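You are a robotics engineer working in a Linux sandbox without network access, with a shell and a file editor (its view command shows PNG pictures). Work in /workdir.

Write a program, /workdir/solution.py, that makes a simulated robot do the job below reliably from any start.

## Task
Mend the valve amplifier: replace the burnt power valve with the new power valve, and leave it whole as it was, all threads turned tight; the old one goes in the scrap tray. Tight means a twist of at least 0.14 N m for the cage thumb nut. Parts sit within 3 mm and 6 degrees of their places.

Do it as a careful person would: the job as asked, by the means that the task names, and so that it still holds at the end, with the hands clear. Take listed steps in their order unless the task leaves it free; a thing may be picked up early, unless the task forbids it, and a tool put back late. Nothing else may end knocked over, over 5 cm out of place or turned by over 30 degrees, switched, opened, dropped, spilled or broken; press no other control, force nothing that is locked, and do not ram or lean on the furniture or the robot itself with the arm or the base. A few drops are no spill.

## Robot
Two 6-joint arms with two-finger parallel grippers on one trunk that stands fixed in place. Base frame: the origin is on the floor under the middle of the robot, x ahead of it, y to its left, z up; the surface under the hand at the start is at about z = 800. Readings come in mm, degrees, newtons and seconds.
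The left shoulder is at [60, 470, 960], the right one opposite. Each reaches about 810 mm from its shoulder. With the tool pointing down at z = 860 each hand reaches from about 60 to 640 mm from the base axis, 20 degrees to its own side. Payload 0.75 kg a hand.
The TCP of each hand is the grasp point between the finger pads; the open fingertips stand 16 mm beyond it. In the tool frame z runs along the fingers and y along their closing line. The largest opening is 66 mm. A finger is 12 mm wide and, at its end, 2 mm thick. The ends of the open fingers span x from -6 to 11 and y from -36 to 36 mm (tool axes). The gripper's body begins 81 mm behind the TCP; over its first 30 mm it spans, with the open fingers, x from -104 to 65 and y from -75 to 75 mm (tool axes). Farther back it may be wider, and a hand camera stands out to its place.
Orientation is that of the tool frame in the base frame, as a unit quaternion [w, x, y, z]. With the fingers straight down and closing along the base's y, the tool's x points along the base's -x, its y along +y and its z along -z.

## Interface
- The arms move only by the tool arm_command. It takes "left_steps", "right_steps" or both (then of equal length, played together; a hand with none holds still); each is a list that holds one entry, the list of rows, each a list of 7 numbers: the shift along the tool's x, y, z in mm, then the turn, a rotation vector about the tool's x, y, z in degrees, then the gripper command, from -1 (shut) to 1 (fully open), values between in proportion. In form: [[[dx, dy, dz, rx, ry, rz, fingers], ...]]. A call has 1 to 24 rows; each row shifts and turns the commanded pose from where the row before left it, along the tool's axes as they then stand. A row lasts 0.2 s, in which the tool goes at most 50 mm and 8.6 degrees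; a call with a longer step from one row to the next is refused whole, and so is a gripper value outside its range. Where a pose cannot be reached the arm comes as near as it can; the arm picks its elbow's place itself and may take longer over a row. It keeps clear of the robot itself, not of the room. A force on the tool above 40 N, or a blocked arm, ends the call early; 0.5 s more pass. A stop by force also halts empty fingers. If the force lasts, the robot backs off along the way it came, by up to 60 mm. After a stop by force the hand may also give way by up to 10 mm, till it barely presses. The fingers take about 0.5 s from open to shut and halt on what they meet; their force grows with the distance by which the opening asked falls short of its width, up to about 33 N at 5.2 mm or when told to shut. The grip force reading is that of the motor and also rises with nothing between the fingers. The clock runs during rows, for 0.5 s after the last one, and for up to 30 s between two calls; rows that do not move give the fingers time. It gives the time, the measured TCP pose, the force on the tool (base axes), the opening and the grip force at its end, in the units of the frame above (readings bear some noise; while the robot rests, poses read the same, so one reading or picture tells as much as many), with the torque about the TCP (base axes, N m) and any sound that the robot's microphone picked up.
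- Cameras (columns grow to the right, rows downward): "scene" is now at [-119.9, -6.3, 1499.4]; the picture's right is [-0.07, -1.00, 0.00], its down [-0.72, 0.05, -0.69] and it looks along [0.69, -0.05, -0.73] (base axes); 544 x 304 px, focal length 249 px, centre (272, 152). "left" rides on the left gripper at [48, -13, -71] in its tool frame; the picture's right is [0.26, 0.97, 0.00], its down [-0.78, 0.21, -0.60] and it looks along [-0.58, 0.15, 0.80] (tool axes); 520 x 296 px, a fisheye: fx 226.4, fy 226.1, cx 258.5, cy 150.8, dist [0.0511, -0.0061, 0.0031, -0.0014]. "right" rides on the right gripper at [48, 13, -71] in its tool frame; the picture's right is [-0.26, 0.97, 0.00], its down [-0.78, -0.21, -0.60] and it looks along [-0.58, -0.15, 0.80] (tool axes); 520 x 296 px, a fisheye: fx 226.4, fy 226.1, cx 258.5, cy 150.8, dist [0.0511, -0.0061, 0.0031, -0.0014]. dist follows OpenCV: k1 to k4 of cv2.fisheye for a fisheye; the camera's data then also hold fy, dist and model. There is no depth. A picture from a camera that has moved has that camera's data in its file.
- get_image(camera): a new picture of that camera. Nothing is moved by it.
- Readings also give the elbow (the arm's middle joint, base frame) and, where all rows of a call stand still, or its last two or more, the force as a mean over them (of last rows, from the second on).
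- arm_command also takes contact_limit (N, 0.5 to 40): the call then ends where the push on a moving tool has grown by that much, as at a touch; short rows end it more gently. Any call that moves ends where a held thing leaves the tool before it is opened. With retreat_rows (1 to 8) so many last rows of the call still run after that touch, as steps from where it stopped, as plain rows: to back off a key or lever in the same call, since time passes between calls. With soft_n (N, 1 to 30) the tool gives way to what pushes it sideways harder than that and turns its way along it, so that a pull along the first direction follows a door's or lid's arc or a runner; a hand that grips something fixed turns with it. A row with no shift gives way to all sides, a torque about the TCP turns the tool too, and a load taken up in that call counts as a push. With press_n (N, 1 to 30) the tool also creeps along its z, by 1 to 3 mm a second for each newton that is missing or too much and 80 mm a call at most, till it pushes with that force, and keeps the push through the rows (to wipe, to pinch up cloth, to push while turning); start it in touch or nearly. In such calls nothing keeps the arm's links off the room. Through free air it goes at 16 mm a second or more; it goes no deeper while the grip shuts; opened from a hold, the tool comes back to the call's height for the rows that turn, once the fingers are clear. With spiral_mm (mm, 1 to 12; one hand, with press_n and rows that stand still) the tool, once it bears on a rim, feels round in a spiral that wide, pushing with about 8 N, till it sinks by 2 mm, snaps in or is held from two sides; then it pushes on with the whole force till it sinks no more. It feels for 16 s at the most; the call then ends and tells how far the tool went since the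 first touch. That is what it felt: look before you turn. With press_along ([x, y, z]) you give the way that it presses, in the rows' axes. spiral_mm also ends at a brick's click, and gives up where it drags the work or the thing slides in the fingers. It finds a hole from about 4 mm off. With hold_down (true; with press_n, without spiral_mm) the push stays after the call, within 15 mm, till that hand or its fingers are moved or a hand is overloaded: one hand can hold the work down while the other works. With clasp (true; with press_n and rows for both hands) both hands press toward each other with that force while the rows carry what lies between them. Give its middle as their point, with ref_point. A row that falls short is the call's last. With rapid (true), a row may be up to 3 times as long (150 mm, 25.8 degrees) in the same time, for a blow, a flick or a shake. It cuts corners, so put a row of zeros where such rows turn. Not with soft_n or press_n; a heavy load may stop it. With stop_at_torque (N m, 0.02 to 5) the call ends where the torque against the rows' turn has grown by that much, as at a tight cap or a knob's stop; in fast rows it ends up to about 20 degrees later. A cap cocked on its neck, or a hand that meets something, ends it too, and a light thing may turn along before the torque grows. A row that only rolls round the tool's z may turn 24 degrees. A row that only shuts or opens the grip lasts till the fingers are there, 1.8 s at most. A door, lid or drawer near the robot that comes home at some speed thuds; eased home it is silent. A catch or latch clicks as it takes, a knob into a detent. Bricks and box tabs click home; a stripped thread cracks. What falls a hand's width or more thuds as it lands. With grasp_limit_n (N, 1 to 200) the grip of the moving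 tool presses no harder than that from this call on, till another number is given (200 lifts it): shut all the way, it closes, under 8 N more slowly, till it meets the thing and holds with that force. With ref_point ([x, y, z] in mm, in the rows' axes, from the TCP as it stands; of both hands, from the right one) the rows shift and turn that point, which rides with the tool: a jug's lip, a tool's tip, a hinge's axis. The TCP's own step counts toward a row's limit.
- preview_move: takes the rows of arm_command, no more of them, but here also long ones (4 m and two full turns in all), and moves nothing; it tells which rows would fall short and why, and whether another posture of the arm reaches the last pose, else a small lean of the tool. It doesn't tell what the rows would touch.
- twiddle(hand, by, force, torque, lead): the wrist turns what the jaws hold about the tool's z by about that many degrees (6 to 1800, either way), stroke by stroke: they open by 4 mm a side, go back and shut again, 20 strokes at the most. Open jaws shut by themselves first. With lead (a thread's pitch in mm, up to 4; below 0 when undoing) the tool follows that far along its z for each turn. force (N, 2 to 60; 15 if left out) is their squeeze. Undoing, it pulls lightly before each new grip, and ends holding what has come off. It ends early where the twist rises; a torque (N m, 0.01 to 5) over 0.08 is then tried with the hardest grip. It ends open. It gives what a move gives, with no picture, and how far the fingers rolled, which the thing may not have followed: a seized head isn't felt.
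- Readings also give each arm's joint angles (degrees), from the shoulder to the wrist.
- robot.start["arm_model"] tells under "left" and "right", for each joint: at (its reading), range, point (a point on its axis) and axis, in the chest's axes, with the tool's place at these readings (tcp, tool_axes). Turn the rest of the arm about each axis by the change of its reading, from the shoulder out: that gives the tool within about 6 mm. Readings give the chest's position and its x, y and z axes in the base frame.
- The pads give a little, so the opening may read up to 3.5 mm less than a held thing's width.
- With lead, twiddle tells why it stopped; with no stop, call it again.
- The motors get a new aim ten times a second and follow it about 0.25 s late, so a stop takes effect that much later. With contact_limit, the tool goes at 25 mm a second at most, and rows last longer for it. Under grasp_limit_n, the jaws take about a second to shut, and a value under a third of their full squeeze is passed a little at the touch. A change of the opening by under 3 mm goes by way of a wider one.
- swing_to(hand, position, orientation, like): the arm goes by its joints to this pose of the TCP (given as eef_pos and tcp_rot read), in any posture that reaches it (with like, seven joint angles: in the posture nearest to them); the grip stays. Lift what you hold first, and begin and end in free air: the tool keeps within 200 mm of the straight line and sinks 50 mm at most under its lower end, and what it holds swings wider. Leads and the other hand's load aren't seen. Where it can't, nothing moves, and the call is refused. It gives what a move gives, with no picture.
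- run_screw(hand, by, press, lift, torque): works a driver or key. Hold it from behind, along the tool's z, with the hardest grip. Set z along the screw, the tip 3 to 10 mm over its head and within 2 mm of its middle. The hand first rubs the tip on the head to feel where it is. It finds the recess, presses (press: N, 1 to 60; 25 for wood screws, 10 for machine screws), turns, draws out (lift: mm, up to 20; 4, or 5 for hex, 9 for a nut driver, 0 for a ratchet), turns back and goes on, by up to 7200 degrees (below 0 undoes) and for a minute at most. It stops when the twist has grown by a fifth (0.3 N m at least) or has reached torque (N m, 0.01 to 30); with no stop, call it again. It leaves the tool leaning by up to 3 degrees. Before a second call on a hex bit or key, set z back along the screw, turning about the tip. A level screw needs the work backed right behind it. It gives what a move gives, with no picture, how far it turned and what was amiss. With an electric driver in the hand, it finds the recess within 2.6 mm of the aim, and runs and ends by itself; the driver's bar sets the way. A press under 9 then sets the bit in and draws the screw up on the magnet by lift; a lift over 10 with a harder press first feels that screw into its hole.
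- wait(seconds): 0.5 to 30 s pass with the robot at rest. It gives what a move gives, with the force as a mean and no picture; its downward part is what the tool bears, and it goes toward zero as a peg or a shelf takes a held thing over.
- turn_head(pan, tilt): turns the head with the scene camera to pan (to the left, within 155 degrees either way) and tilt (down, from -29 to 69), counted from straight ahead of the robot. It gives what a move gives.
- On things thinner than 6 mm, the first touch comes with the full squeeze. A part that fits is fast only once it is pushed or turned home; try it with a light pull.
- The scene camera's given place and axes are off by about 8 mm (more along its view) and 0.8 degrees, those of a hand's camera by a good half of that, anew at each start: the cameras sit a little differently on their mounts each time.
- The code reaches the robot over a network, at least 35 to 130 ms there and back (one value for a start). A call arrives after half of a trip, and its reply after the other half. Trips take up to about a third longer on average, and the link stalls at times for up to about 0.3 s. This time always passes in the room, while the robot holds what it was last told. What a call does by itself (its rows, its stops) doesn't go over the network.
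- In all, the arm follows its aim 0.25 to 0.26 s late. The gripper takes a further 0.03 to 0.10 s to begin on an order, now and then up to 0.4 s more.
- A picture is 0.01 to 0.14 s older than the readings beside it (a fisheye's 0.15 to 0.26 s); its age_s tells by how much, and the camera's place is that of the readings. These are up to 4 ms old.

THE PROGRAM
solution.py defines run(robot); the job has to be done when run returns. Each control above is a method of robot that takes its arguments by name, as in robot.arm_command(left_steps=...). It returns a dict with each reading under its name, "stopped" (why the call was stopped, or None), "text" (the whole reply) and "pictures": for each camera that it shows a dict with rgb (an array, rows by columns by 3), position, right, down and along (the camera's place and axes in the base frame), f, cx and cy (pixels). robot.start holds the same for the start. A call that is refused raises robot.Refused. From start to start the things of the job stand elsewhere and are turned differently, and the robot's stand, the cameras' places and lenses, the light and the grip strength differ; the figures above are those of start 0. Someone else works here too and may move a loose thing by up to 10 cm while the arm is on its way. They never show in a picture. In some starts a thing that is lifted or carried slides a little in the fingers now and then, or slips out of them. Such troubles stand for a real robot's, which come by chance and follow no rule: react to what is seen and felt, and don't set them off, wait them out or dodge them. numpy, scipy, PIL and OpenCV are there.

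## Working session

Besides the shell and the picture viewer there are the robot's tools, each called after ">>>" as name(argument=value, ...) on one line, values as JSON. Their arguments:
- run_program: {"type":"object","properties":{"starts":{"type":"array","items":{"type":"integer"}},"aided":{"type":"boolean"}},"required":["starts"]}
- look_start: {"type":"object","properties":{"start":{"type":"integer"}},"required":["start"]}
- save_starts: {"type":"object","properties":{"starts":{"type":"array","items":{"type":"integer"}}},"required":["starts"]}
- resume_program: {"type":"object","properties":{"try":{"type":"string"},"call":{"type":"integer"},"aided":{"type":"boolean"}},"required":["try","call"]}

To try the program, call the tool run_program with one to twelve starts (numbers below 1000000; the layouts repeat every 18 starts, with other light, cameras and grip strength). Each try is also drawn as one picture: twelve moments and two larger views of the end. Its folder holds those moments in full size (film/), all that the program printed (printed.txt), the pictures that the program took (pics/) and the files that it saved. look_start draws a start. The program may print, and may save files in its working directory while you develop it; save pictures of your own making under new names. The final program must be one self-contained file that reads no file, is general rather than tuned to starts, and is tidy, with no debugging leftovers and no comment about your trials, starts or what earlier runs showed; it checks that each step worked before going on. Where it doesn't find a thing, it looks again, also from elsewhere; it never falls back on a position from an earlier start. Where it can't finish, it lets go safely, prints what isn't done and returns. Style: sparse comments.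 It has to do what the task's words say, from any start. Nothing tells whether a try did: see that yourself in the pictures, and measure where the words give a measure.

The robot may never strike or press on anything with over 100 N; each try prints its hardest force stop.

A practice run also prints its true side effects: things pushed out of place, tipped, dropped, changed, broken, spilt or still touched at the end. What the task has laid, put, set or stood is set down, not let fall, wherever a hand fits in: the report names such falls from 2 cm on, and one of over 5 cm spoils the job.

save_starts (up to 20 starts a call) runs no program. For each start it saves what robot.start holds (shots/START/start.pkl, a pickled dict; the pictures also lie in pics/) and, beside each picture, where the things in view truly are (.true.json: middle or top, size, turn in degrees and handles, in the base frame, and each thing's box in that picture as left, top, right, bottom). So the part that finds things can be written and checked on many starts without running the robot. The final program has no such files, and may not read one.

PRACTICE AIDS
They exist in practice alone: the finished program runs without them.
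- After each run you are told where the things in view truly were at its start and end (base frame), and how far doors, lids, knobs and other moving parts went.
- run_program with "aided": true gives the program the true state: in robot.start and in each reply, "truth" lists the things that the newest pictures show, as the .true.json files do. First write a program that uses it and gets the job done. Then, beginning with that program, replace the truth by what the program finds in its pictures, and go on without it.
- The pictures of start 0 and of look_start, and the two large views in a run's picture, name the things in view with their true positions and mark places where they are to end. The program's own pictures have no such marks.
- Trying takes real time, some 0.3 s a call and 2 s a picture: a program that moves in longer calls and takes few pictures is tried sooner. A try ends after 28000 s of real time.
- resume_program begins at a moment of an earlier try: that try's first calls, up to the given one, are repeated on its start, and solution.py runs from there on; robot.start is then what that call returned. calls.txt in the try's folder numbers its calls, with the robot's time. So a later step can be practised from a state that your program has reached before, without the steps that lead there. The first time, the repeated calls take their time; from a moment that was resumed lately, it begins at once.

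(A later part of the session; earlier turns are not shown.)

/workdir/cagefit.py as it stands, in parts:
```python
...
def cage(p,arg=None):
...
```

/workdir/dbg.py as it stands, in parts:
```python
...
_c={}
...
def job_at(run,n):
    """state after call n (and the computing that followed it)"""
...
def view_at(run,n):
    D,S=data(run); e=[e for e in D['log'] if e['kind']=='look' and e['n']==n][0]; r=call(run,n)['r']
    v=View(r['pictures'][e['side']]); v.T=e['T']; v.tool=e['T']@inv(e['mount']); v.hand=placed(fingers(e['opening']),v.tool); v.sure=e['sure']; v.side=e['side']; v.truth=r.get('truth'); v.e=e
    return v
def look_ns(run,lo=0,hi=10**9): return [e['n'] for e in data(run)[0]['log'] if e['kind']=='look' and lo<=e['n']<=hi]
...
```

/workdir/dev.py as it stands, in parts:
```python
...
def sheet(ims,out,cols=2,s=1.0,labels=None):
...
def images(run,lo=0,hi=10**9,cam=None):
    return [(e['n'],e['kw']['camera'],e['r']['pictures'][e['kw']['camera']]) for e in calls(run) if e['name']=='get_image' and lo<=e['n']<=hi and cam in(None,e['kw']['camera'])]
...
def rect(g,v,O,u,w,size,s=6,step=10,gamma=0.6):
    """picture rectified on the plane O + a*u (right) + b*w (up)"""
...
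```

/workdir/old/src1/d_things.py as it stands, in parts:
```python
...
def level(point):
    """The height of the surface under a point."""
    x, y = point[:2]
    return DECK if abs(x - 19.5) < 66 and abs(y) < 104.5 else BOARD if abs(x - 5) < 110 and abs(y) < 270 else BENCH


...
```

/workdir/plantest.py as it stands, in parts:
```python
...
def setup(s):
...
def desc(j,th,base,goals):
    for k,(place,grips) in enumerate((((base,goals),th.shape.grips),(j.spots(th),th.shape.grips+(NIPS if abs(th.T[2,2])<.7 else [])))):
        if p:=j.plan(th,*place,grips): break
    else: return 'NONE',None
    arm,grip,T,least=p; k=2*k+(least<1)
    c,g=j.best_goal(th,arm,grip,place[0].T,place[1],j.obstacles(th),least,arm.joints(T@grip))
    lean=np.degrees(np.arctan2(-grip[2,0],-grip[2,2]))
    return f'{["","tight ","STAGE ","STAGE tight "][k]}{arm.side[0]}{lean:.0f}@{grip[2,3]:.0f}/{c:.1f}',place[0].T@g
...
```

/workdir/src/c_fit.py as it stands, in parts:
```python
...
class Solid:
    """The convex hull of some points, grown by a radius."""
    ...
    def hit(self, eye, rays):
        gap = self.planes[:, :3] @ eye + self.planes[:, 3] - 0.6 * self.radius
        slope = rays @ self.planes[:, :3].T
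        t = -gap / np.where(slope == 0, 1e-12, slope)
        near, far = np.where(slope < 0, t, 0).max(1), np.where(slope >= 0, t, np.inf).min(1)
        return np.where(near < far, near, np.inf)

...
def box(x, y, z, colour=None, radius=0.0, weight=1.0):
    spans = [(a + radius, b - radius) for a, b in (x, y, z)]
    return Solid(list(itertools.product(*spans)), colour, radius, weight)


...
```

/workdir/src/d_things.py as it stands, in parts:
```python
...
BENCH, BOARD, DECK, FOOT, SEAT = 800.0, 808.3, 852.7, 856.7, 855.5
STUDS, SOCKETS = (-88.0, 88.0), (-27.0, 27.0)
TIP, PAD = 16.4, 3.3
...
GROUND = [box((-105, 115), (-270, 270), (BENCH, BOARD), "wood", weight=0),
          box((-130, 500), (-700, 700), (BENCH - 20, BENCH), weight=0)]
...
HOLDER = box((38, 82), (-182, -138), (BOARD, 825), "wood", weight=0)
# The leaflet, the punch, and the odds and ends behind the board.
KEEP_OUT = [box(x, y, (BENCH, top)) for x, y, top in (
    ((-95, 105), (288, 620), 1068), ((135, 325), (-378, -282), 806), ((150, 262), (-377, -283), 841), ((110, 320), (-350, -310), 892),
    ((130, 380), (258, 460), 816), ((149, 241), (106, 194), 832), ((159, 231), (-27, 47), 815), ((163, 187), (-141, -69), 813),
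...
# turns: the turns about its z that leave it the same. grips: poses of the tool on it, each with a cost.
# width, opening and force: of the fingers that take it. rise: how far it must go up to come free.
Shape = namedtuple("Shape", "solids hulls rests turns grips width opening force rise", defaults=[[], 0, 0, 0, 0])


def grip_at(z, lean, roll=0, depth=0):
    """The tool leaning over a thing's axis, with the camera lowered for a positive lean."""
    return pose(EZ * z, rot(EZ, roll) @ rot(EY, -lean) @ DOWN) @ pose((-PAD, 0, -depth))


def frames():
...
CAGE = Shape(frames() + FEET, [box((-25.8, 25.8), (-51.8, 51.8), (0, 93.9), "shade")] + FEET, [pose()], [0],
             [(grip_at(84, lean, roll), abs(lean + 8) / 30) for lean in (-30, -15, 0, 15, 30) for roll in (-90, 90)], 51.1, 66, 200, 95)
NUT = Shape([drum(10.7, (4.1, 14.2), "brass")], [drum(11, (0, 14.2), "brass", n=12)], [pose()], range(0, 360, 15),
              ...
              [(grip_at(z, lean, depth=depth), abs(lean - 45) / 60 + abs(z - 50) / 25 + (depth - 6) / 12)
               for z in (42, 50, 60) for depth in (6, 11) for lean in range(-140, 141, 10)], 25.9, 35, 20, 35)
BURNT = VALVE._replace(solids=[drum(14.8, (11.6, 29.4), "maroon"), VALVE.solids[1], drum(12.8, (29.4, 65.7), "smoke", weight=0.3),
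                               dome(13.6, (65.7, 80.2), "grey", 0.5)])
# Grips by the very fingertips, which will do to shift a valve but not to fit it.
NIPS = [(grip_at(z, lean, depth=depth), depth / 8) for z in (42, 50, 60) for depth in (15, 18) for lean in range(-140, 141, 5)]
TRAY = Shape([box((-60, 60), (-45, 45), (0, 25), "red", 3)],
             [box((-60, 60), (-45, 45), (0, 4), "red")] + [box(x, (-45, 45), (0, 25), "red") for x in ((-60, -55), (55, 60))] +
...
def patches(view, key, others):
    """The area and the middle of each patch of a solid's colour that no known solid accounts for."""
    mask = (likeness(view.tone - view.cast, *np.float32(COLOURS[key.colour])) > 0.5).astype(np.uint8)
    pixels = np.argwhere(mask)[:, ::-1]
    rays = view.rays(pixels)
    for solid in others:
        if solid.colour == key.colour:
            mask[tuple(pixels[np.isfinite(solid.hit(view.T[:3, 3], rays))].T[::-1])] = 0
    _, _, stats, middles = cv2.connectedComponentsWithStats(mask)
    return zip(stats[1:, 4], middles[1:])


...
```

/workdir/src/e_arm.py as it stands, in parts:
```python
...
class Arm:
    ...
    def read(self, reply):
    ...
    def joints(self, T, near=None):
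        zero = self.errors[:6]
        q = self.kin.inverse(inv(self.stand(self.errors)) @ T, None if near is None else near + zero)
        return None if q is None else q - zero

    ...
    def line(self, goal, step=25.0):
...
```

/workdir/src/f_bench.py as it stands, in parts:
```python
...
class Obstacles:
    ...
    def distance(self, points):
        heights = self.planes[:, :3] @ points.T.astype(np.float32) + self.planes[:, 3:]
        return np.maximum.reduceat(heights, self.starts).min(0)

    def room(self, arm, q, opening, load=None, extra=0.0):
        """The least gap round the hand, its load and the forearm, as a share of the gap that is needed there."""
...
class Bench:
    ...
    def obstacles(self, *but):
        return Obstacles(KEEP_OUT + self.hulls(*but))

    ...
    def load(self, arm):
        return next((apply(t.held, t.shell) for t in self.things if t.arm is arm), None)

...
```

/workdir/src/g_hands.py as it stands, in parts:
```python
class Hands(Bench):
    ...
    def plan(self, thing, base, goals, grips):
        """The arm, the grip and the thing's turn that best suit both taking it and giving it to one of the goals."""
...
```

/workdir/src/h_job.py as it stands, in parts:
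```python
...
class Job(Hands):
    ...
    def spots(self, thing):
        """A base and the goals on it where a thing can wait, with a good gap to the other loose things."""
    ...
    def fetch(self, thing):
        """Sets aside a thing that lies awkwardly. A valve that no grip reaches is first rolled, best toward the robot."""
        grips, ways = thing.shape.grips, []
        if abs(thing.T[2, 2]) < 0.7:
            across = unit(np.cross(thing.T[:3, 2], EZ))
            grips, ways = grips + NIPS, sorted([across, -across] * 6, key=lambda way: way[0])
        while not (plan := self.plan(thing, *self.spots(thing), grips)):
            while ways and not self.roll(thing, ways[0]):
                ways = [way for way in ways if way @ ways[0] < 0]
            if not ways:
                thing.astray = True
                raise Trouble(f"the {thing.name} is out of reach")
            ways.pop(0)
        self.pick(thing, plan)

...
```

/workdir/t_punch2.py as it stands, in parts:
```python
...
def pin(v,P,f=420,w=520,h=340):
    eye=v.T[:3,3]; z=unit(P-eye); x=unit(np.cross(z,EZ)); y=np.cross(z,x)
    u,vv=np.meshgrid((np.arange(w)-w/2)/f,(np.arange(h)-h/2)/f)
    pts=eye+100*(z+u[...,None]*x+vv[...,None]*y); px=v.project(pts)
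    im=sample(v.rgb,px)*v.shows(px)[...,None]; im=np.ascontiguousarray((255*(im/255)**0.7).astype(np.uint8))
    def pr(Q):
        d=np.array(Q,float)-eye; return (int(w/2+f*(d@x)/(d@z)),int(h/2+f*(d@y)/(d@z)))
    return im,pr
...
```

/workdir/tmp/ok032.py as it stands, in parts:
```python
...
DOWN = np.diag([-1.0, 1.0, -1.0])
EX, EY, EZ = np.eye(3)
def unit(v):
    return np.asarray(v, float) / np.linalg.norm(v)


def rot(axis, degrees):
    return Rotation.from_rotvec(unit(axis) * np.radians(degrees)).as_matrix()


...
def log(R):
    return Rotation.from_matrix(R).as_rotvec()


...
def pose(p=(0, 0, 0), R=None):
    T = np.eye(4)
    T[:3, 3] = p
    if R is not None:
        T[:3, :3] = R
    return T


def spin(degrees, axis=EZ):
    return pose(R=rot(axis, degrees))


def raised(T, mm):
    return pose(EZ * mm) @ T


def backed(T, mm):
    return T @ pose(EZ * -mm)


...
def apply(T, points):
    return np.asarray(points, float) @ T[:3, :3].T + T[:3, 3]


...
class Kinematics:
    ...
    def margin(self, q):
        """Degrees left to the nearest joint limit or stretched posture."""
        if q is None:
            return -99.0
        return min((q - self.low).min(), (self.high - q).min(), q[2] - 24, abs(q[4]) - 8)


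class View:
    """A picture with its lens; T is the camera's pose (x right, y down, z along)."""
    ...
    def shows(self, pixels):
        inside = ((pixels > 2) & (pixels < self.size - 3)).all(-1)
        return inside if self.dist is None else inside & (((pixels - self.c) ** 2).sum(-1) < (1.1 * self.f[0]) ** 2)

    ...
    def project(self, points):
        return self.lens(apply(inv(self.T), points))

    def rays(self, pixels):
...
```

View /workdir/tmp/a.png

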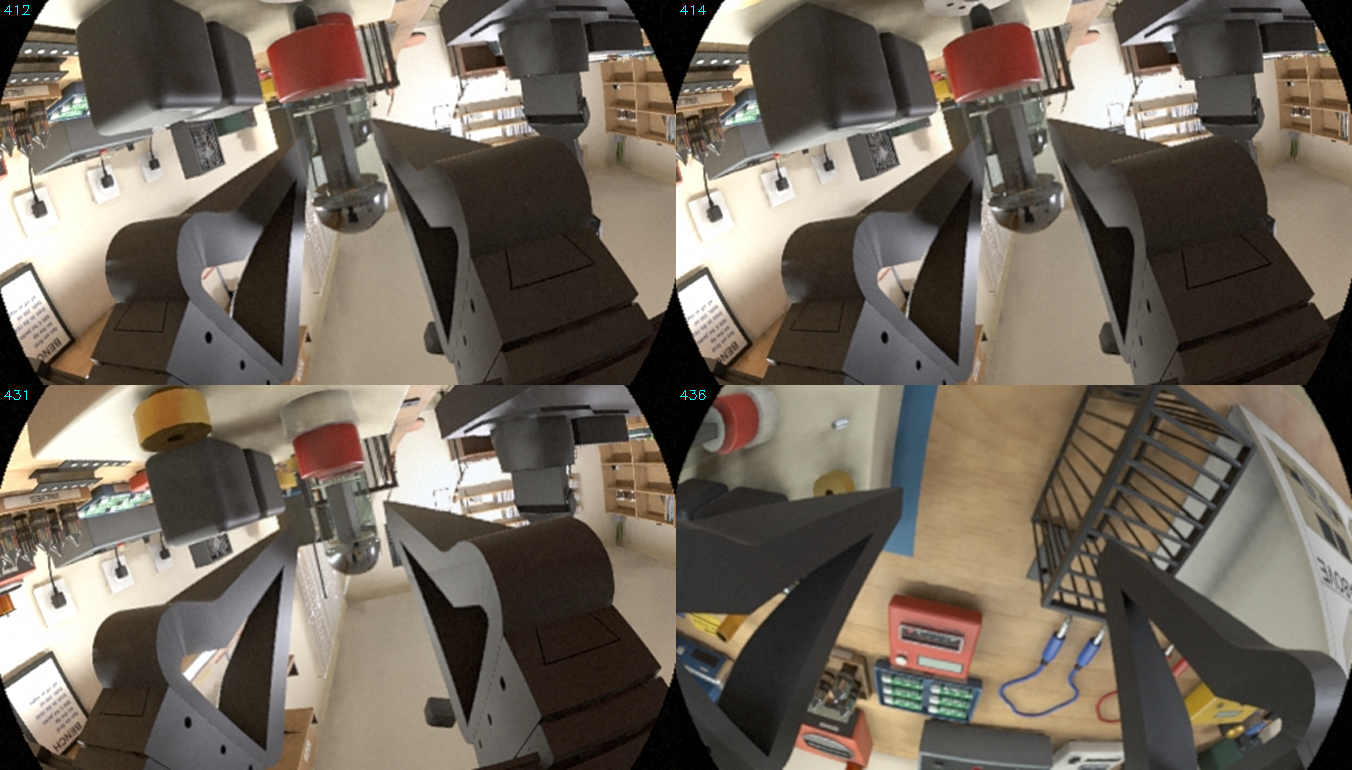

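```bash
cd /workdir && export OMP_NUM_THREADS=1 && python3 - <<'E'
import json,glob
for s in (0,1,5,12,17):
    f=sorted(glob.glob(f'shots/{s}/pics/*scene*.true.json'))[0]
    t=json.load(open(f)); t=t['things'] if isinstance(t,dict) else t
    for x in t:
        if 'leaflet' in x['name'] or x['name']=='valve amplifier' or 'board' in x['name']: print(s,{k:v for k,v in x.items() if k!='box'})
E
cat t_punch2.py | head -40; cat plantest.py
```

```text
0 {'name': 'valve amplifier', 'centre': [375.0, 80.0, 854.0], 'size': [210.0, 132.0, 90.0], 'yaw': -90.0, 'tilt': 0, 'foot_top_z': [809.0, 899.0]}
0 {'name': 'amplifier service board', 'centre': [360.0, 80.0, 812.0], 'size': [540.0, 220.0, 25.0], 'yaw': -90.0, 'tilt': 0, 'foot_top_z': [800.0, 825.0]}
1 {'name': 'valve amplifier', 'centre': [425.0, 180.0, 854.0], 'size': [210.0, 132.0, 90.0], 'yaw': -90.0, 'tilt': 0, 'foot_top_z': [809.0, 899.0]}
1 {'name': 'amplifier service board', 'centre': [410.0, 180.0, 812.0], 'size': [540.0, 220.0, 25.0], 'yaw': -90.0, 'tilt': 0, 'foot_top_z': [800.0, 825.0]}
5 {'name': 'valve amplifier', 'centre': [425.0, -20.0, 854.0], 'size': [210.0, 132.0, 90.0], 'yaw': -90.0, 'tilt': 0, 'foot_top_z': [809.0, 899.0]}
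5 {'name': 'amplifier service board', 'centre': [410.0, -20.0, 812.0], 'size': [540.0, 220.0, 25.0], 'yaw': -90.0, 'tilt': 0, 'foot_top_z': [800.0, 825.0]}
12 {'name': 'valve amplifier', 'centre': [475.0, 180.0, 854.0], 'size': [210.0, 132.0, 90.0], 'yaw': -90.0, 'tilt': 0, 'foot_top_z': [809.0, 899.0]}
12 {'name': 'amplifier service board', 'centre': [460.0, 180.0, 812.0], 'size': [540.0, 220.0, 25.0], 'yaw': -90.0, 'tilt': 0, 'foot_top_z': [800.0, 825.0]}
17 {'name': 'valve amplifier', 'centre': [375.0, -20.0, 854.0], 'size': [210.0, 132.0, 90.0], 'yaw': -90.0, 'tilt': 0, 'foot_top_z': [809.0, 899.0]}
17 {'name': 'amplifier service board', 'centre': [360.0, -20.0, 812.0], 'size': [540.0, 220.0, 25.0], 'yaw': -90.0, 'tilt': 0, 'foot_top_z': [800.0, 825.0]}
from dbg import *
def pin(v,P,f=420,w=520,h=340):
    eye=v.T[:3,3]; z=unit(P-eye); x=unit(np.cross(z,EZ)); y=np.cross(z,x)
    u,vv=np.meshgrid((np.arange(w)-w/2)/f,(np.arange(h)-h/2)/f)
    pts=eye+100*(z+u[...,None]*x+vv[...,None]*y); px=v.project(pts)
    im=sample(v.rgb,px)*v.shows(px)[...,None]; im=np.ascontiguousarray((255*(im/255)**0.7).astype(np.uint8))
    def pr(Q):
        d=np.array(Q,float)-eye; return (int(w/2+f*(d@x)/(d@z)),int(h/2+f*(d@y)/(d@z)))
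    return im,pr
def wire(im,pr,x,y,z,c):
    C=list(itertools.product(x,y,z))
    for a,b in itertools.combinations(C,2):
        if sum(p!=q for p,q in zip(a,b))==1: cv2.line(im,pr(a),pr(b),c,1,cv2.LINE_AA)
if __name__=='__main__':
  ims=[]
  for run,n in (('031_start184',334),('027_start0',63),('027_start3',60),('031_start184',62)):
    v=view_at(run,n); im,pr=pin(v,np.array([220,-330,840.]),620)
    wire(im,pr,(135,310),(-365,-295),(800,895),(0,255,0)); ims.append(im)
  sheet(ims,'a.png',2)
from dbg import *
import json,time,sys
from multiprocessing import Pool
AX={8:(-18,103),9:(117,92),12:(81,91)}
def setup(s):
    class R: start=pickle.load(open(f'shots/{s}/start.pkl','rb'))
    A=[t for c in ('scene','left','right') for t in json.load(open(f'shots/{s}/pics/000_{c}.true.json'))['things']]
    c=np.array([t['centre'] for t in A if t['name']=='valve cage'][0])*(1,1,0)
    j=Job(R)
    for a in j.arms: a.nominal_stand=pose(-c); a.q=a.home
    tv=[t for t in A if t['name']=='power valve' and np.hypot(*(t['centre']-c)[:2])>40][0]
    tt=[t for t in A if t['name']=='scrap tray' and 'top' in t][0]
    j.shift(j.tray,pose(np.array(tt['top'])-c-(0,0,4.7),rot(EZ,tt['yaw'])))
    j.shift(j.new,pose(tv['centre']-c,rot(EZ,tv['yaw'])@rot(EX,tv['tilt']) if s not in AX else rot(EZ,AX[s][0])@rot(EY,AX[s][1]))@pose((0,0,-39.5)))
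    if tv['tilt']>45:
        z=j.new.T[:3,2]; y=unit(np.cross(EZ,z)); j.new.T[:3,:3]=np.c_[np.cross(y,z),y,z]
    return j,c
def desc(j,th,base,goals):
    for k,(place,grips) in enumerate((((base,goals),th.shape.grips),(j.spots(th),th.shape.grips+(NIPS if abs(th.T[2,2])<.7 else [])))):
        if p:=j.plan(th,*place,grips): break
    else: return 'NONE',None
    arm,grip,T,least=p; k=2*k+(least<1)
    c,g=j.best_goal(th,arm,grip,place[0].T,place[1],j.obstacles(th),least,arm.joints(T@grip))
    lean=np.degrees(np.arctan2(-grip[2,0],-grip[2,2]))
    return f'{["","tight ","STAGE ","STAGE tight "][k]}{arm.side[0]}{lean:.0f}@{grip[2,3]:.0f}/{c:.1f}',place[0].T@g
LY=[g for T in [pose(EZ * 4, rot(EZ, yaw + end)) @ VALVE.rests[1] for yaw in (0, 20, -20) for end in (0, 180)] for g in turned(T)]
def one(s):
    j,c=setup(s); o=[f'{s} {c[:2]}']; t0=time.time()
    for nut,y in zip(j.nuts,STUDS): nut.T=pose((36,y,DECK))
    d,g=desc(j,j.cage,*j.spots(j.cage)); o+=['cage',d,str(g[:2,3])]; j.cage.T=g
    j.old=j.valves[0]; d,g=desc(j,j.old,j.tray,LY); o+=['old',d]; j.old.T=g
    d,g=desc(j,j.new,j.amp,turned(j.old.home)); o+=['new',d]
    if 'STAGE' in d:
        j.new.T=g; o+=[str(g[:3,3]),str(g[:3,2]),desc(j,j.new,j.amp,turned(j.old.home))[0]]
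    j.new.T=j.old.home
    o+=['back',desc(j,j.cage,j.amp,[(j.cage.home,0)])[0],'%.0fs'%(time.time()-t0)]
    return ' '.join(o)
if __name__=='__main__': print('\n'.join(Pool(2).map(one,[int(a) for a in sys.argv[1:]] or range(18),1)))
```

```bash
cd /workdir && export OMP_NUM_THREADS=1 && nproc && grep -l leaflet shots/*/pics/*.true.json | head; python3 - <<'E'
import json,glob
for f in sorted(glob.glob(f'shots/*/pics/*.true.json')):
    t=json.load(open(f)); t=t['things'] if isinstance(t,dict) else t
    for x in t:
        if 'leaflet' in x['name']: print(f,{k:v for k,v in x.items() if k!='box'})
E
cat > t.py <<'E'
from t_punch2 import *
ims=[]
for run,n in (('041_start243',436),('041_start243',440),('041_start243',442),('041_start243',444),('041_start243',350),('041_start243',268)):
    v=view_at(run,n); im,pr=pin(v,np.array([10,300,900.]),200,520,400)
    for a,b in (((-95,288,800),(5,288,1068)),((105,288,800),(5,288,1068)),((-95,288,800),(105,288,800)),((5,288,1068),(5,620,1068)),((-95,288,800),(-95,620,800))):
        cv2.line(im,pr(a),pr(b),(0,255,0),1,cv2.LINE_AA)
    ims.append(im)
sheet(ims,'a.png',3)
E
python3 t.py
```

```text
1
```

View /workdir/tmp/a.png

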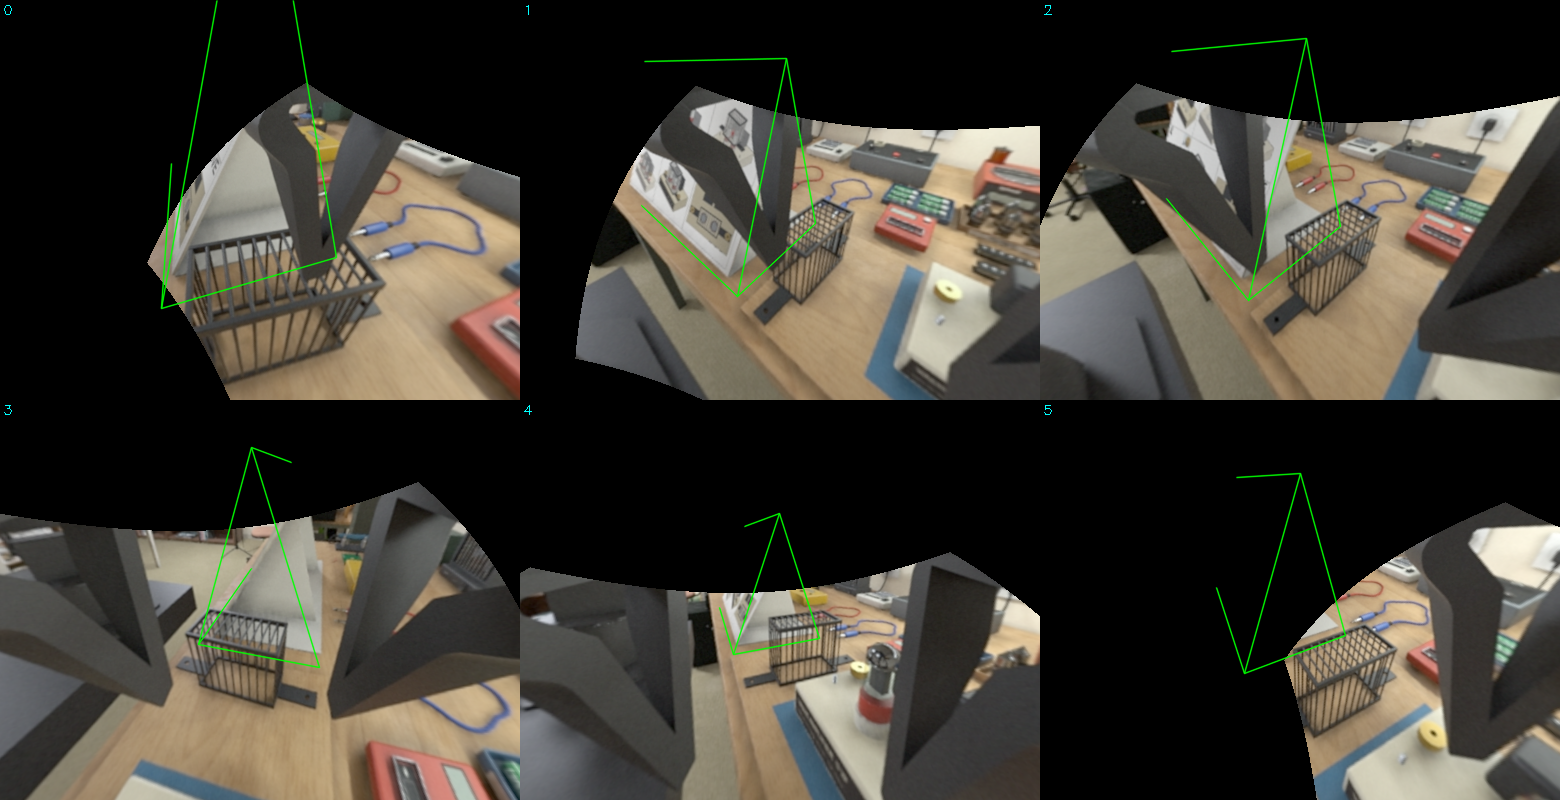

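```bash
cd /workdir && export OMP_NUM_THREADS=1 && ls runs | tr '\n' ' '; grep -rh -o '.\{0,10\}leaflet.\{0,250\}' runs/*/pics/*.json start0 2>/dev/null | sort | uniq -c | sort -rn | head -8; ls runs/041_start243/pics | head -5; ls runs/00*/pics | grep true | head -3
```

```text
010_start0 011_start0 012_start0 013_start0 014_start0 015_start0 016_start1 016_start12 016_start13 016_start17 016_start4 016_start6 016_start8 016_start9 017_start0 017_start1 017_start6 018_start0 018_start17 018_start2 018_start3 020_start0 020_start1 020_start2 021_start0 022_start0 023_start0 024_start0 025_start0 026_start0 027_start0 027_start1 027_start2 027_start3 027_start6 027_start7 028_start1 029_start1 030_start12 031_start184 031_start224 031_start281 032_start203 032_start243 032_start262 032_start301 032_start320 032_start339 032_start358 032_start377 032_start390 033_start12 034_start390 035_start390 036_start390 037_start390 038_start390 039_start243 040_start320 041_start243 311_left.json
311_left.png
313_left.json
313_left.png
315_left.jsonls: cannot access 'runs/00*/pics': No such file or directory
```

```bash
cd /workdir && export OMP_NUM_THREADS=1 && cat > t_leaf.py <<'E'
from t_punch2 import *
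x0,x1,y0,y1,zt=[float(a) for a in sys.argv[1:6]]
ims=[];c=[]
for run in ('032_start243','032_start320','032_start203','041_start243'):
    for n in look_ns(run,10):
        v=view_at(run,n); P=np.array([(x0,y0,800),(x1,y0,zt),((x0+x1)/2,y0,930)]); px=v.project(P)
        r=v.rays(px); hid=np.isfinite([s.hit(v.T[:3,3],r) for s in v.hand]).any(0)
        ok=v.shows(px)&~hid&((P-v.T[:3,3])@v.T[:3,2]>0)
        if ok[1] and v.e['n']>60: c.append((np.linalg.norm(P[1]-v.T[:3,3]),run,n,v))
c.sort(key=lambda a:a[0]); chosen=[]
for d,run,n,v in c:
    if all(np.linalg.norm(v.T[:3,3]-o.T[:3,3])>90 for o in chosen):
        chosen.append(v); print(run,n,round(d),v.T[:3,3])
        im,pr=pin(v,np.array([10,300,930.]),d*1.0,520,400)
        for a,b in (((x0,y0,800),(x1,y0,zt)),((105,y0,800),(x1,y0,zt)),((x0,y0,800),(105,y0,800)),((x1,y0,zt),(x1,y1,zt)),((x0,y0,800),(x0,y1,800)),((x0,y1,800),(x1,y1,zt))):
            cv2.line(im,pr(a),pr(b),(0,255,0),1,cv2.LINE_AA)
        ims.append(im)
sheet(ims[:6],'a.png',3)
E
python3 t_leaf.py -85 100 305 750 1066
```

```text
032_start320 342 432 [-121.83  -13.19  875.57]
041_start243 412 471 [ -14.71 -126.31  914.67]
```

View /workdir/tmp/a.png

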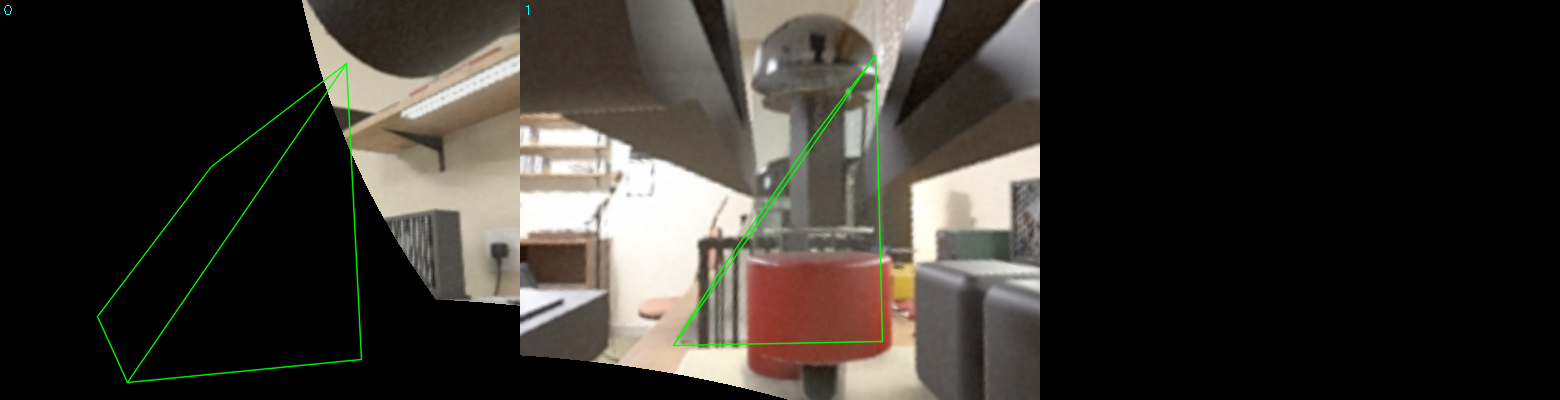

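```bash
cd /workdir && export OMP_NUM_THREADS=1 && cat > t_leaf.py <<'E'
from t_punch2 import *
x0,x1,y0,y1,zt=[float(a) for a in sys.argv[1:6]]
ims=[]
def wedge(im,pr):
    for a,b in (((x0,y0,800),(x1,y0,zt)),((105,y0,800),(x1,y0,zt)),((x0,y0,800),(105,y0,800)),((x1,y0,zt),(x1,y1,zt)),((x0,y0,800),(x0,y1,800)),((x0,y1,800),(x1,y1,zt))):
        cv2.line(im,pr(a),pr(b),(0,255,0),1,cv2.LINE_AA)
    ims.append(im)
for run in ('032_start203','032_start377','032_start262'):
    n,c,p=images(run,cam='scene')[0]; j=job_at(run,n+1); v=View(p); v.T=j.arms[0].nominal_stand@v.T
    wedge(*pin(v,np.array([10,450,930.]),600,520,400))
for run,n in (('041_start243',436),('041_start243',442),('041_start243',444)):
    wedge(*pin(view_at(run,n),np.array([0,300,860.]),400 if n>436 else 250,520,400))
sheet(ims[:6],'a.png',3)
E
python3 t_leaf.py -85 100 305 750 1066
```

```text
(no output)
```

View /workdir/tmp/a.png

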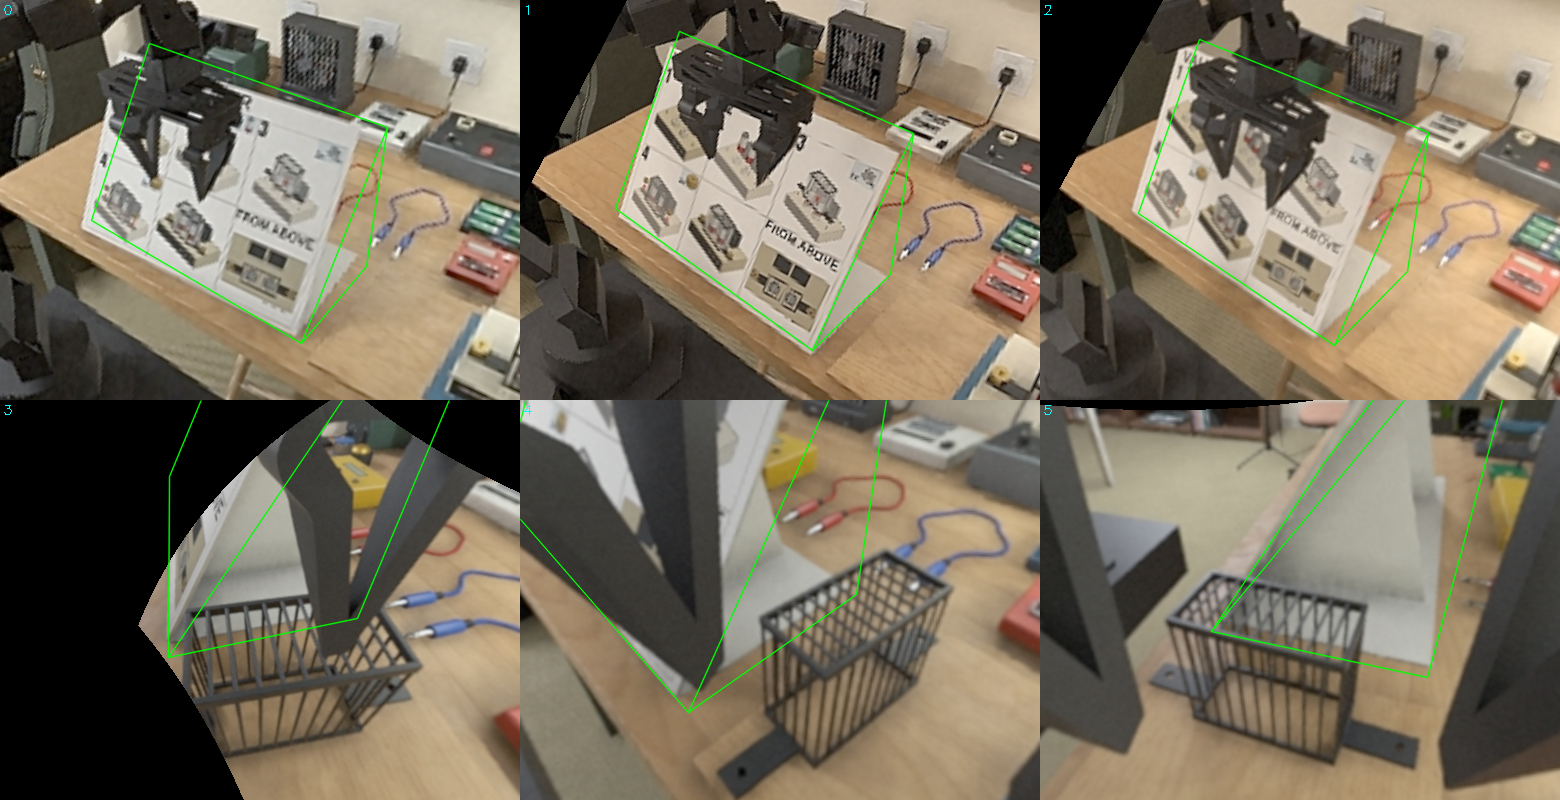

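```bash
cd /workdir && export OMP_NUM_THREADS=1 && cat > t_leaf2.py <<'E'
from t_punch2 import *
import glob,dbg
ims=[];lab=[]
for run in sorted(glob.glob('runs/03[12]_*')+glob.glob('runs/027_*')):
    run=run[5:]; best=(1e9,None)
    for n in look_ns(run,55):
        v=view_at(run,n); P=np.array([(-85,320,802),(-40,320,802),(10,320,802),(60,320,802),(100,320,802)]); px=v.project(P)
        r=v.rays(px); hid=np.isfinite([s.hit(v.T[:3,3],r) for s in v.hand]).any(0)
        ok=v.shows(px)&~hid&((P-v.T[:3,3])@v.T[:3,2]>0)
        d=P[2]-v.T[:3,3]; c=np.linalg.norm(d)/abs(unit(d)[2])+300*(5-ok.sum())
        if c<best[0]: best=c,v
    ims.append(rect(G,best[1],(10,320,802),EX,EY,(240,120),1.5,20,0.8)); lab.append(run[4:]+' %d'%best[0]); dbg._c.clear()
sheet(ims,'a.png',4,1,lab)
E
python3 t_leaf2.py
```

```text
(no output)
```

View /workdir/tmp/a.png

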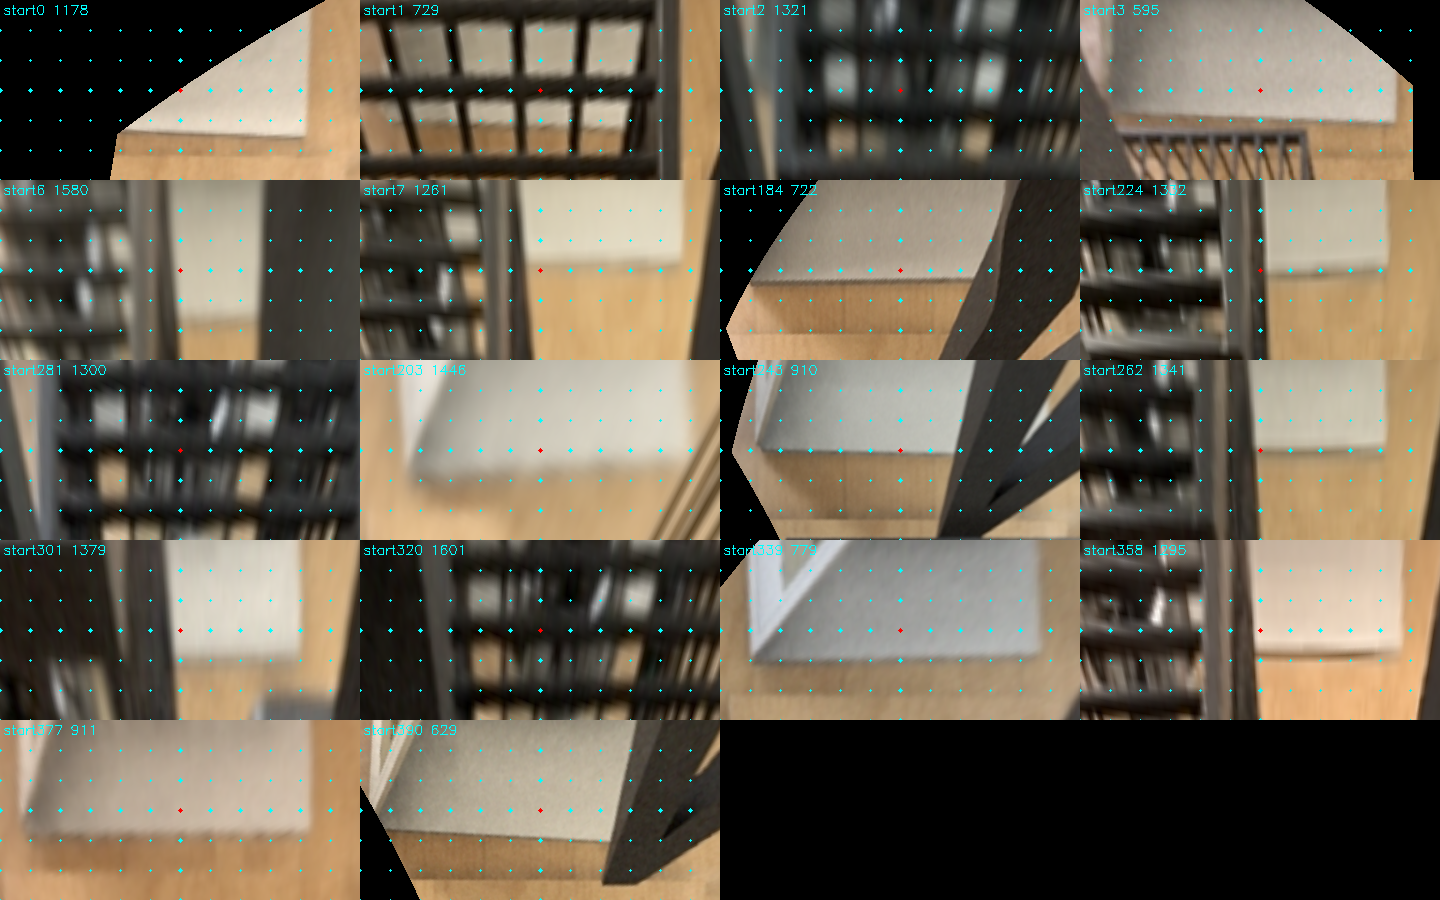

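```bash
cd /workdir && export OMP_NUM_THREADS=1 && python3 - <<'E'
import re
p='src/d_things.py'; s=open(p).read()
s=s.replace('''# The leaflet, the punch, and the odds and ends behind the board.
KEEP_OUT = [box(x, y, (BENCH, top)) for x, y, top in (
    ((-95, 105), (288, 620), 1068), ((135, 325), (-378, -282), 806),''','''# The leaning leaflet, the punch, and the odds and ends behind the board.
KEEP_OUT = [Solid([(x, y, z) for x, z in ((-102, BENCH), (110, BENCH), (110, 1068), (78, 1068)) for y in (288, 740)], None)]
KEEP_OUT += [box(x, y, (BENCH, top)) for x, y, top in (
    ((135, 325), (-378, -282), 806),''')
open(p,'w').write(s)
E
sed -n 10,20p src/d_things.py
cat > t_mc2.py <<'E'
from plantest import *
rng=np.random.default_rng(int(sys.argv[1]))
for s in (0,1,2,3,5,9,10,12,17):
    j,c=setup(s); t0=time.time()
    for nut,y in zip(j.nuts,STUDS): nut.T=pose((36,y,DECK))
    d,g=desc(j,j.cage,*j.spots(j.cage)); o=[]; bad=[]; j.new.T=j.valves[0].T
    ob=j.obstacles(j.cage,j.board); n=0; st=0
    while n<40:
        r,a=rng.uniform(30,100),rng.uniform(0,2*np.pi); T=pose((r*np.cos(a),r*np.sin(a),0))@g@spin(rng.uniform(-25,25))
        if ob.distance(apply(T,j.cage.shell)).min()<4 or j.level(T[:3,3])!=j.level(g[:3,3]) or T[0,3]<-80: continue
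        if g[2,3]<805 and Obstacles(GROUND[:1]).distance(apply(T,j.cage.shell)).min()<2: continue
        n+=1; j.cage.T=T; e,g2=desc(j,j.cage,j.amp,[(j.cage.home,0)])
        if 'STAGE' in e:
            st+=1; j.cage.T=g2; e=desc(j,j.cage,j.amp,[(j.cage.home,0)])[0]
            if 'STAGE' in e: e='NONE2'
        if 'NONE' in e: bad.append((e,T[:2,3].round(),round(np.degrees(log(T[:3,:3]))[2])))
    print(s,c[:2],d,g[:2,3],round(np.degrees(log(g[:3,:3]))[2]),'stage',st,'bad',len(bad),bad[:6],round(time.time()-t0),flush=True)
E
python3 t_mc2.py 0
```

```text
GROUND = [box((-105, 115), (-270, 270), (BENCH, BOARD), "wood", weight=0),
          box((-130, 500), (-700, 700), (BENCH - 20, BENCH), weight=0)]
MAT = box((-70.3, 105.3), (-125.2, 125.2), (BOARD, BOARD + 0.5), "blue")
HOLDER = box((38, 82), (-182, -138), (BOARD, 825), "wood", weight=0)
# The leaning leaflet, the punch, and the odds and ends behind the board.
KEEP_OUT = [Solid([(x, y, z) for x, z in ((-102, BENCH), (110, BENCH), (110, 1068), (78, 1068)) for y in (288, 740)], None)]
KEEP_OUT += [box(x, y, (BENCH, top)) for x, y, top in (
    ((135, 325), (-378, -282), 806), ((150, 262), (-377, -283), 841), ((110, 320), (-350, -310), 892),
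    ((130, 380), (258, 460), 816), ((149, 241), (106, 194), 832), ((159, 231), (-27, 47), 815), ((163, 187), (-141, -69), 813),
    ((233, 257), (-117, -93), 851), ((250, 500), (-55, 250), 880), ((165, 350), (-507, -425), 842))]
0 [355.  80.] l-0@84/1.4 [  5. 180.] 90 stage 0 bad 5 [('NONE', array([ 36., 223.]), 88), ('NONE', array([ 24., 235.]), 70), ('NONE', array([-16., 247.]), 99), ('NONE', array([ 74., 222.]), 85), ('NONE', array([ 63., 219.]), 85)] 3
1 [405. 180.] l-0@84/1.5 [  5. 180.] 90 stage 0 bad 7 [('NONE', array([ 31., 228.]), 85), ('NONE', array([ 75., 223.]), 86), ('NONE', array([ 22., 235.]), 112), ('NONE', array([ 15., 246.]), 104), ('NONE', array([  2., 243.]), 73), ('NONE', array([-11., 236.]), 79)] 3
2 [355.  30.] r-15@83/0.9 [   0. -440.] 90 stage 0 bad 0 [] 3
3 [405. 130.] l-0@84/1.4 [  5. 180.] 90 stage 0 bad 4 [('NONE', array([ 24., 249.]), 96), ('NONE', array([ -1., 226.]), 84), ('NONE', array([ 18., 234.]), 85), ('NONE', array([ 37., 241.]), 84)] 3
5 [405. -20.] r-15@83/0.9 [   0. -440.] 90 stage 0 bad 0 [] 2
9 [355. 180.] l-0@84/1.4 [  5. 180.] 90 stage 0 bad 6 [('NONE', array([ 68., 216.]), 97), ('NONE', array([ 17., 247.]), 100), ('NONE', array([ 26., 240.]), 78), ('NONE', array([ 61., 224.]), 95), ('NONE', array([-16., 246.]), 88), ('NONE', array([  9., 236.]), 69)] 3
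10 [405.  30.] r-30@82/1.0 [   0. -440.] 90 stage 0 bad 0 [] 3
12 [455. 180.] l-0@84/1.4 [  5. 180.] 90 stage 1 bad 5 [('NONE', array([-34., 245.]), 77), ('NONE', array([ -5., 232.]), 89), ('NONE', array([ 44., 227.]), 85), ('NONE', array([ 22., 213.]), 86), ('NONE', array([  7., 242.]), 101)] 3
17 [355. -20.] r-15@83/0.9 [   0. -440.] 90 stage 0 bad 0 [] 2
```

```bash
cd /workdir && export OMP_NUM_THREADS=1 && python3 - <<'E'
p='src/d_things.py'; s=open(p).read()
s=s.replace('''# width, opening and force: of the fingers that take it. rise: how far it must go up to come free.
Shape = namedtuple("Shape", "solids hulls rests turns grips width opening force rise", defaults=[[], 0, 0, 0, 0])


def grip_at(z, lean, roll=0, depth=0):
    """The tool leaning over a thing's axis, with the camera lowered for a positive lean."""
    return pose(EZ * z, rot(EZ, roll) @ rot(EY, -lean) @ DOWN) @ pose((-PAD, 0, -depth))
''','''# width, opening and force: of the fingers that take it. rise: how far it must go up to come free.
# spares: poorer grips, which will do to shift it but not to fit it.
Shape = namedtuple("Shape", "solids hulls rests turns grips width opening force rise spares", defaults=[[], 0, 0, 0, 0, []])


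def grip_at(z, lean, roll=0, depth=0, x=0):
    """The tool leaning over a thing's axis, with the camera lowered for a positive lean."""
    return spin(roll) @ pose((x, 0, z), rot(EY, -lean) @ DOWN) @ pose((-PAD, 0, -depth))
''')
s=s.replace('''for roll in (-90, 90)], 51.1, 66, 200, 95)''','''for roll in (-90, 90)], 51.1, 66, 200, 95,
             [(grip_at(84, lean, roll, x=-x * np.sign(lean)), abs(lean) / 30 + x / 20)
              for lean in (-60, -45, -30, -15, 15, 30, 45, 60) for roll in (-90, 90) for x in (0, 15, 30)])''')
s=s.replace('''for lean in range(-140, 141, 10)], 25.9, 35, 20, 35)''','''for lean in range(-140, 141, 10)], 25.9, 35, 20, 35,
              [(grip_at(z, lean, depth=depth), depth / 8) for z in (42, 50, 60) for depth in (15, 18) for lean in range(-140, 141, 5)])''')
s=s.replace('''# Grips by the very fingertips, which will do to shift a valve but not to fit it.
NIPS = [(grip_at(z, lean, depth=depth), depth / 8) for z in (42, 50, 60) for depth in (15, 18) for lean in range(-140, 141, 5)]
''','')
open(p,'w').write(s)
p='src/h_job.py'; s=open(p).read()
s=s.replace('''        grips, ways = thing.shape.grips, []
        if abs(thing.T[2, 2]) < 0.7:
            across = unit(np.cross(thing.T[:3, 2], EZ))
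            grips, ways = grips + NIPS, sorted([across, -across] * 6, key=lambda way: way[0])
        while not (plan := self.plan(thing, *self.spots(thing), grips)):''','''        ways = []
        if abs(thing.T[2, 2]) < 0.7:
            across = unit(np.cross(thing.T[:3, 2], EZ))
            ways = sorted([across, -across] * 6, key=lambda way: way[0])
        while not (plan := self.plan(thing, *self.spots(thing), thing.shape.grips + thing.shape.spares)):''')
open(p,'w').write(s)
p='plantest.py'; s=open(p).read()
s=s.replace("th.shape.grips+(NIPS if abs(th.T[2,2])<.7 else [])","th.shape.grips+th.shape.spares")
open(p,'w').write(s)
E
python3 t_mc2.py 0
```

```text
0 [355.  80.] l-0@84/1.4 [  5. 180.] 90 stage 4 bad 3 [('NONE2', array([ 36., 223.]), 88), ('NONE', array([ 24., 235.]), 70), ('NONE2', array([ 63., 219.]), 85)] 5
1 [405. 180.] l-0@84/1.5 [  5. 180.] 90 stage 5 bad 2 [('NONE', array([ 31., 228.]), 85), ('NONE', array([  2., 243.]), 73)] 5
2 [355.  30.] r-15@83/0.9 [   0. -440.] 90 stage 0 bad 0 [] 3
3 [405. 130.] l-0@84/1.4 [  5. 180.] 90 stage 1 bad 3 [('NONE', array([ 24., 249.]), 96), ('NONE', array([ 18., 234.]), 85), ('NONE', array([ 37., 241.]), 84)] 4
5 [405. -20.] r-15@83/0.9 [   0. -440.] 90 stage 0 bad 0 [] 2
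9 [355. 180.] l-0@84/1.4 [  5. 180.] 90 stage 5 bad 1 [('NONE', array([ 26., 240.]), 78)] 4
10 [405.  30.] r-30@82/1.0 [   0. -440.] 90 stage 0 bad 0 [] 3
12 [455. 180.] l-0@84/1.4 [  5. 180.] 90 stage 5 bad 1 [('NONE', array([ 44., 227.]), 85)] 4
17 [355. -20.] r-15@83/0.9 [   0. -440.] 90 stage 0 bad 0 [] 2
```

```bash
cd /workdir && export OMP_NUM_THREADS=1 && cat > t.py <<'E'
from plantest import *
for s,p,yaw in ((0,(24,235),70),(1,(31,228),85),(3,(18,234),85),(12,(44,227),85)):
    j,c=setup(s); T=pose((*p,BOARD),rot(EZ,yaw)); j.cage.T=T; ob=j.obstacles(j.cage); print(s)
    for a in j.arms[:1]:
      for roll in (-90,90):
        o=[]
        for lean in (-75,-60,-45,-30,-15,15,30,45,60,75):
            P=T@grip_at(84,lean,roll,x=-30*np.sign(lean))
            if P[0,2]<0: continue
            qs=[a.joints(X) for X in (P,backed(P,40),raised(P,95))]
            o.append('%d:m%s r%s'%(lean,[round(a.kin.margin(q)) for q in qs],[round(ob.room(a,q,66),1) if q is not None else None for q in qs]))
        print('  ',a.side,roll,' '.join(o).replace('np.float64','').replace('np.float32',''))
E
python3 t.py
```

```text
0
   left -90 15:m[31, 39, 51] r[(-3.7), (-1.9), (2.8)] 30:m[11, 20, 33] r[(-4.3), (-1.6), (3.3)] 45:m[1, 3, 15] r[(-4.3), (-1.1), (3.5)] 60:m[5, 12, 4] r[(-4.1), (-1.9), (3.6)] 75:m[-4, -3, 15] r[(-5.2), (-2.3), (3.4)]
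   left 90 -75:m[11, 5, 16] r[(-5.7), (-2.4), (3.4)] -60:m[15, 11, 4] r[(-4.8), (-1.1), (3.6)] -45:m[2, 2, 14] r[(-4.7), (-0.4), (3.5)] -30:m[10, 14, 9] r[(-4.4), (-1.8), (3.3)] -15:m[5, 5, 4] r[(-4.0), (-1.8), (2.9)]
1
   left -90 15:m[32, 39, 51] r[(-0.9), (1.7), (2.8)] 30:m[11, 19, 32] r[(-0.9), (3.0), (3.3)] 45:m[-1, -1, 12] r[(-0.2), (3.3), (3.6)] 60:m[2, 8, 1] r[(0.1), (2.7), (3.6)] 75:m[-3, -3, 8] r[(0.0), (0.6), (3.2)]
   left 90 -75:m[6, 9, 13] r[(-1.5), (0.3), (3.1)] -60:m[9, 16, 2] r[(-0.0), (2.7), (3.6)] -45:m[0, -1, 12] r[(0.0), (3.4), (3.6)] -30:m[10, 9, 5] r[(-0.5), (3.0), (3.3)] -15:m[2, 2, 1] r[(-1.1), (2.1), (2.9)]
3
   left -90 15:m[32, 40, 51] r[(-1.9), (2.6), (3.0)] 30:m[13, 21, 34] r[(-0.9), (3.2), (3.5)] 45:m[6, 9, 17] r[(-0.2), (3.5), (3.7)] 60:m[13, 18, 12] r[(-0.3), (2.8), (3.8)] 75:m[0, 0, 22] r[(-0.4), (1.1), (3.2)]
   left 90 -75:m[18, 12, 21] r[(-0.9), (0.6), (3.1)] -60:m[22, 17, 13] r[(-0.5), (2.9), (3.8)] -45:m[7, 9, 17] r[(-0.5), (3.4), (3.8)] -30:m[13, 21, 20] r[(-0.1), (3.2), (3.5)] -15:m[14, 13, 11] r[(-0.9), (2.7), (3.0)]
12
   left -90 15:m[35, 41, 52] r[(-2.3), (-0.4), (2.6)] 30:m[13, 20, 32] r[(-1.0), (2.1), (3.1)] 45:m[-4, -3, 11] r[(-1.0), (2.6), (3.4)] 60:m[1, 4, 0] r[(-0.9), (2.7), (3.4)] 75:m[-3, -3, 3] r[(-1.6), (2.2), (3.2)]
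   left 90 -75:m[2, 3, 6] r[(-2.1), (1.7), (3.1)] -60:m[5, 8, 1] r[(-1.6), (2.6), (3.4)] -45:m[-3, -3, 10] r[(-1.1), (3.0), (3.4)] -30:m[5, 4, 2] r[(-1.1), (2.3), (3.1)] -15:m[0, 0, -1] r[(-2.1), (1.2), (2.7)]
```

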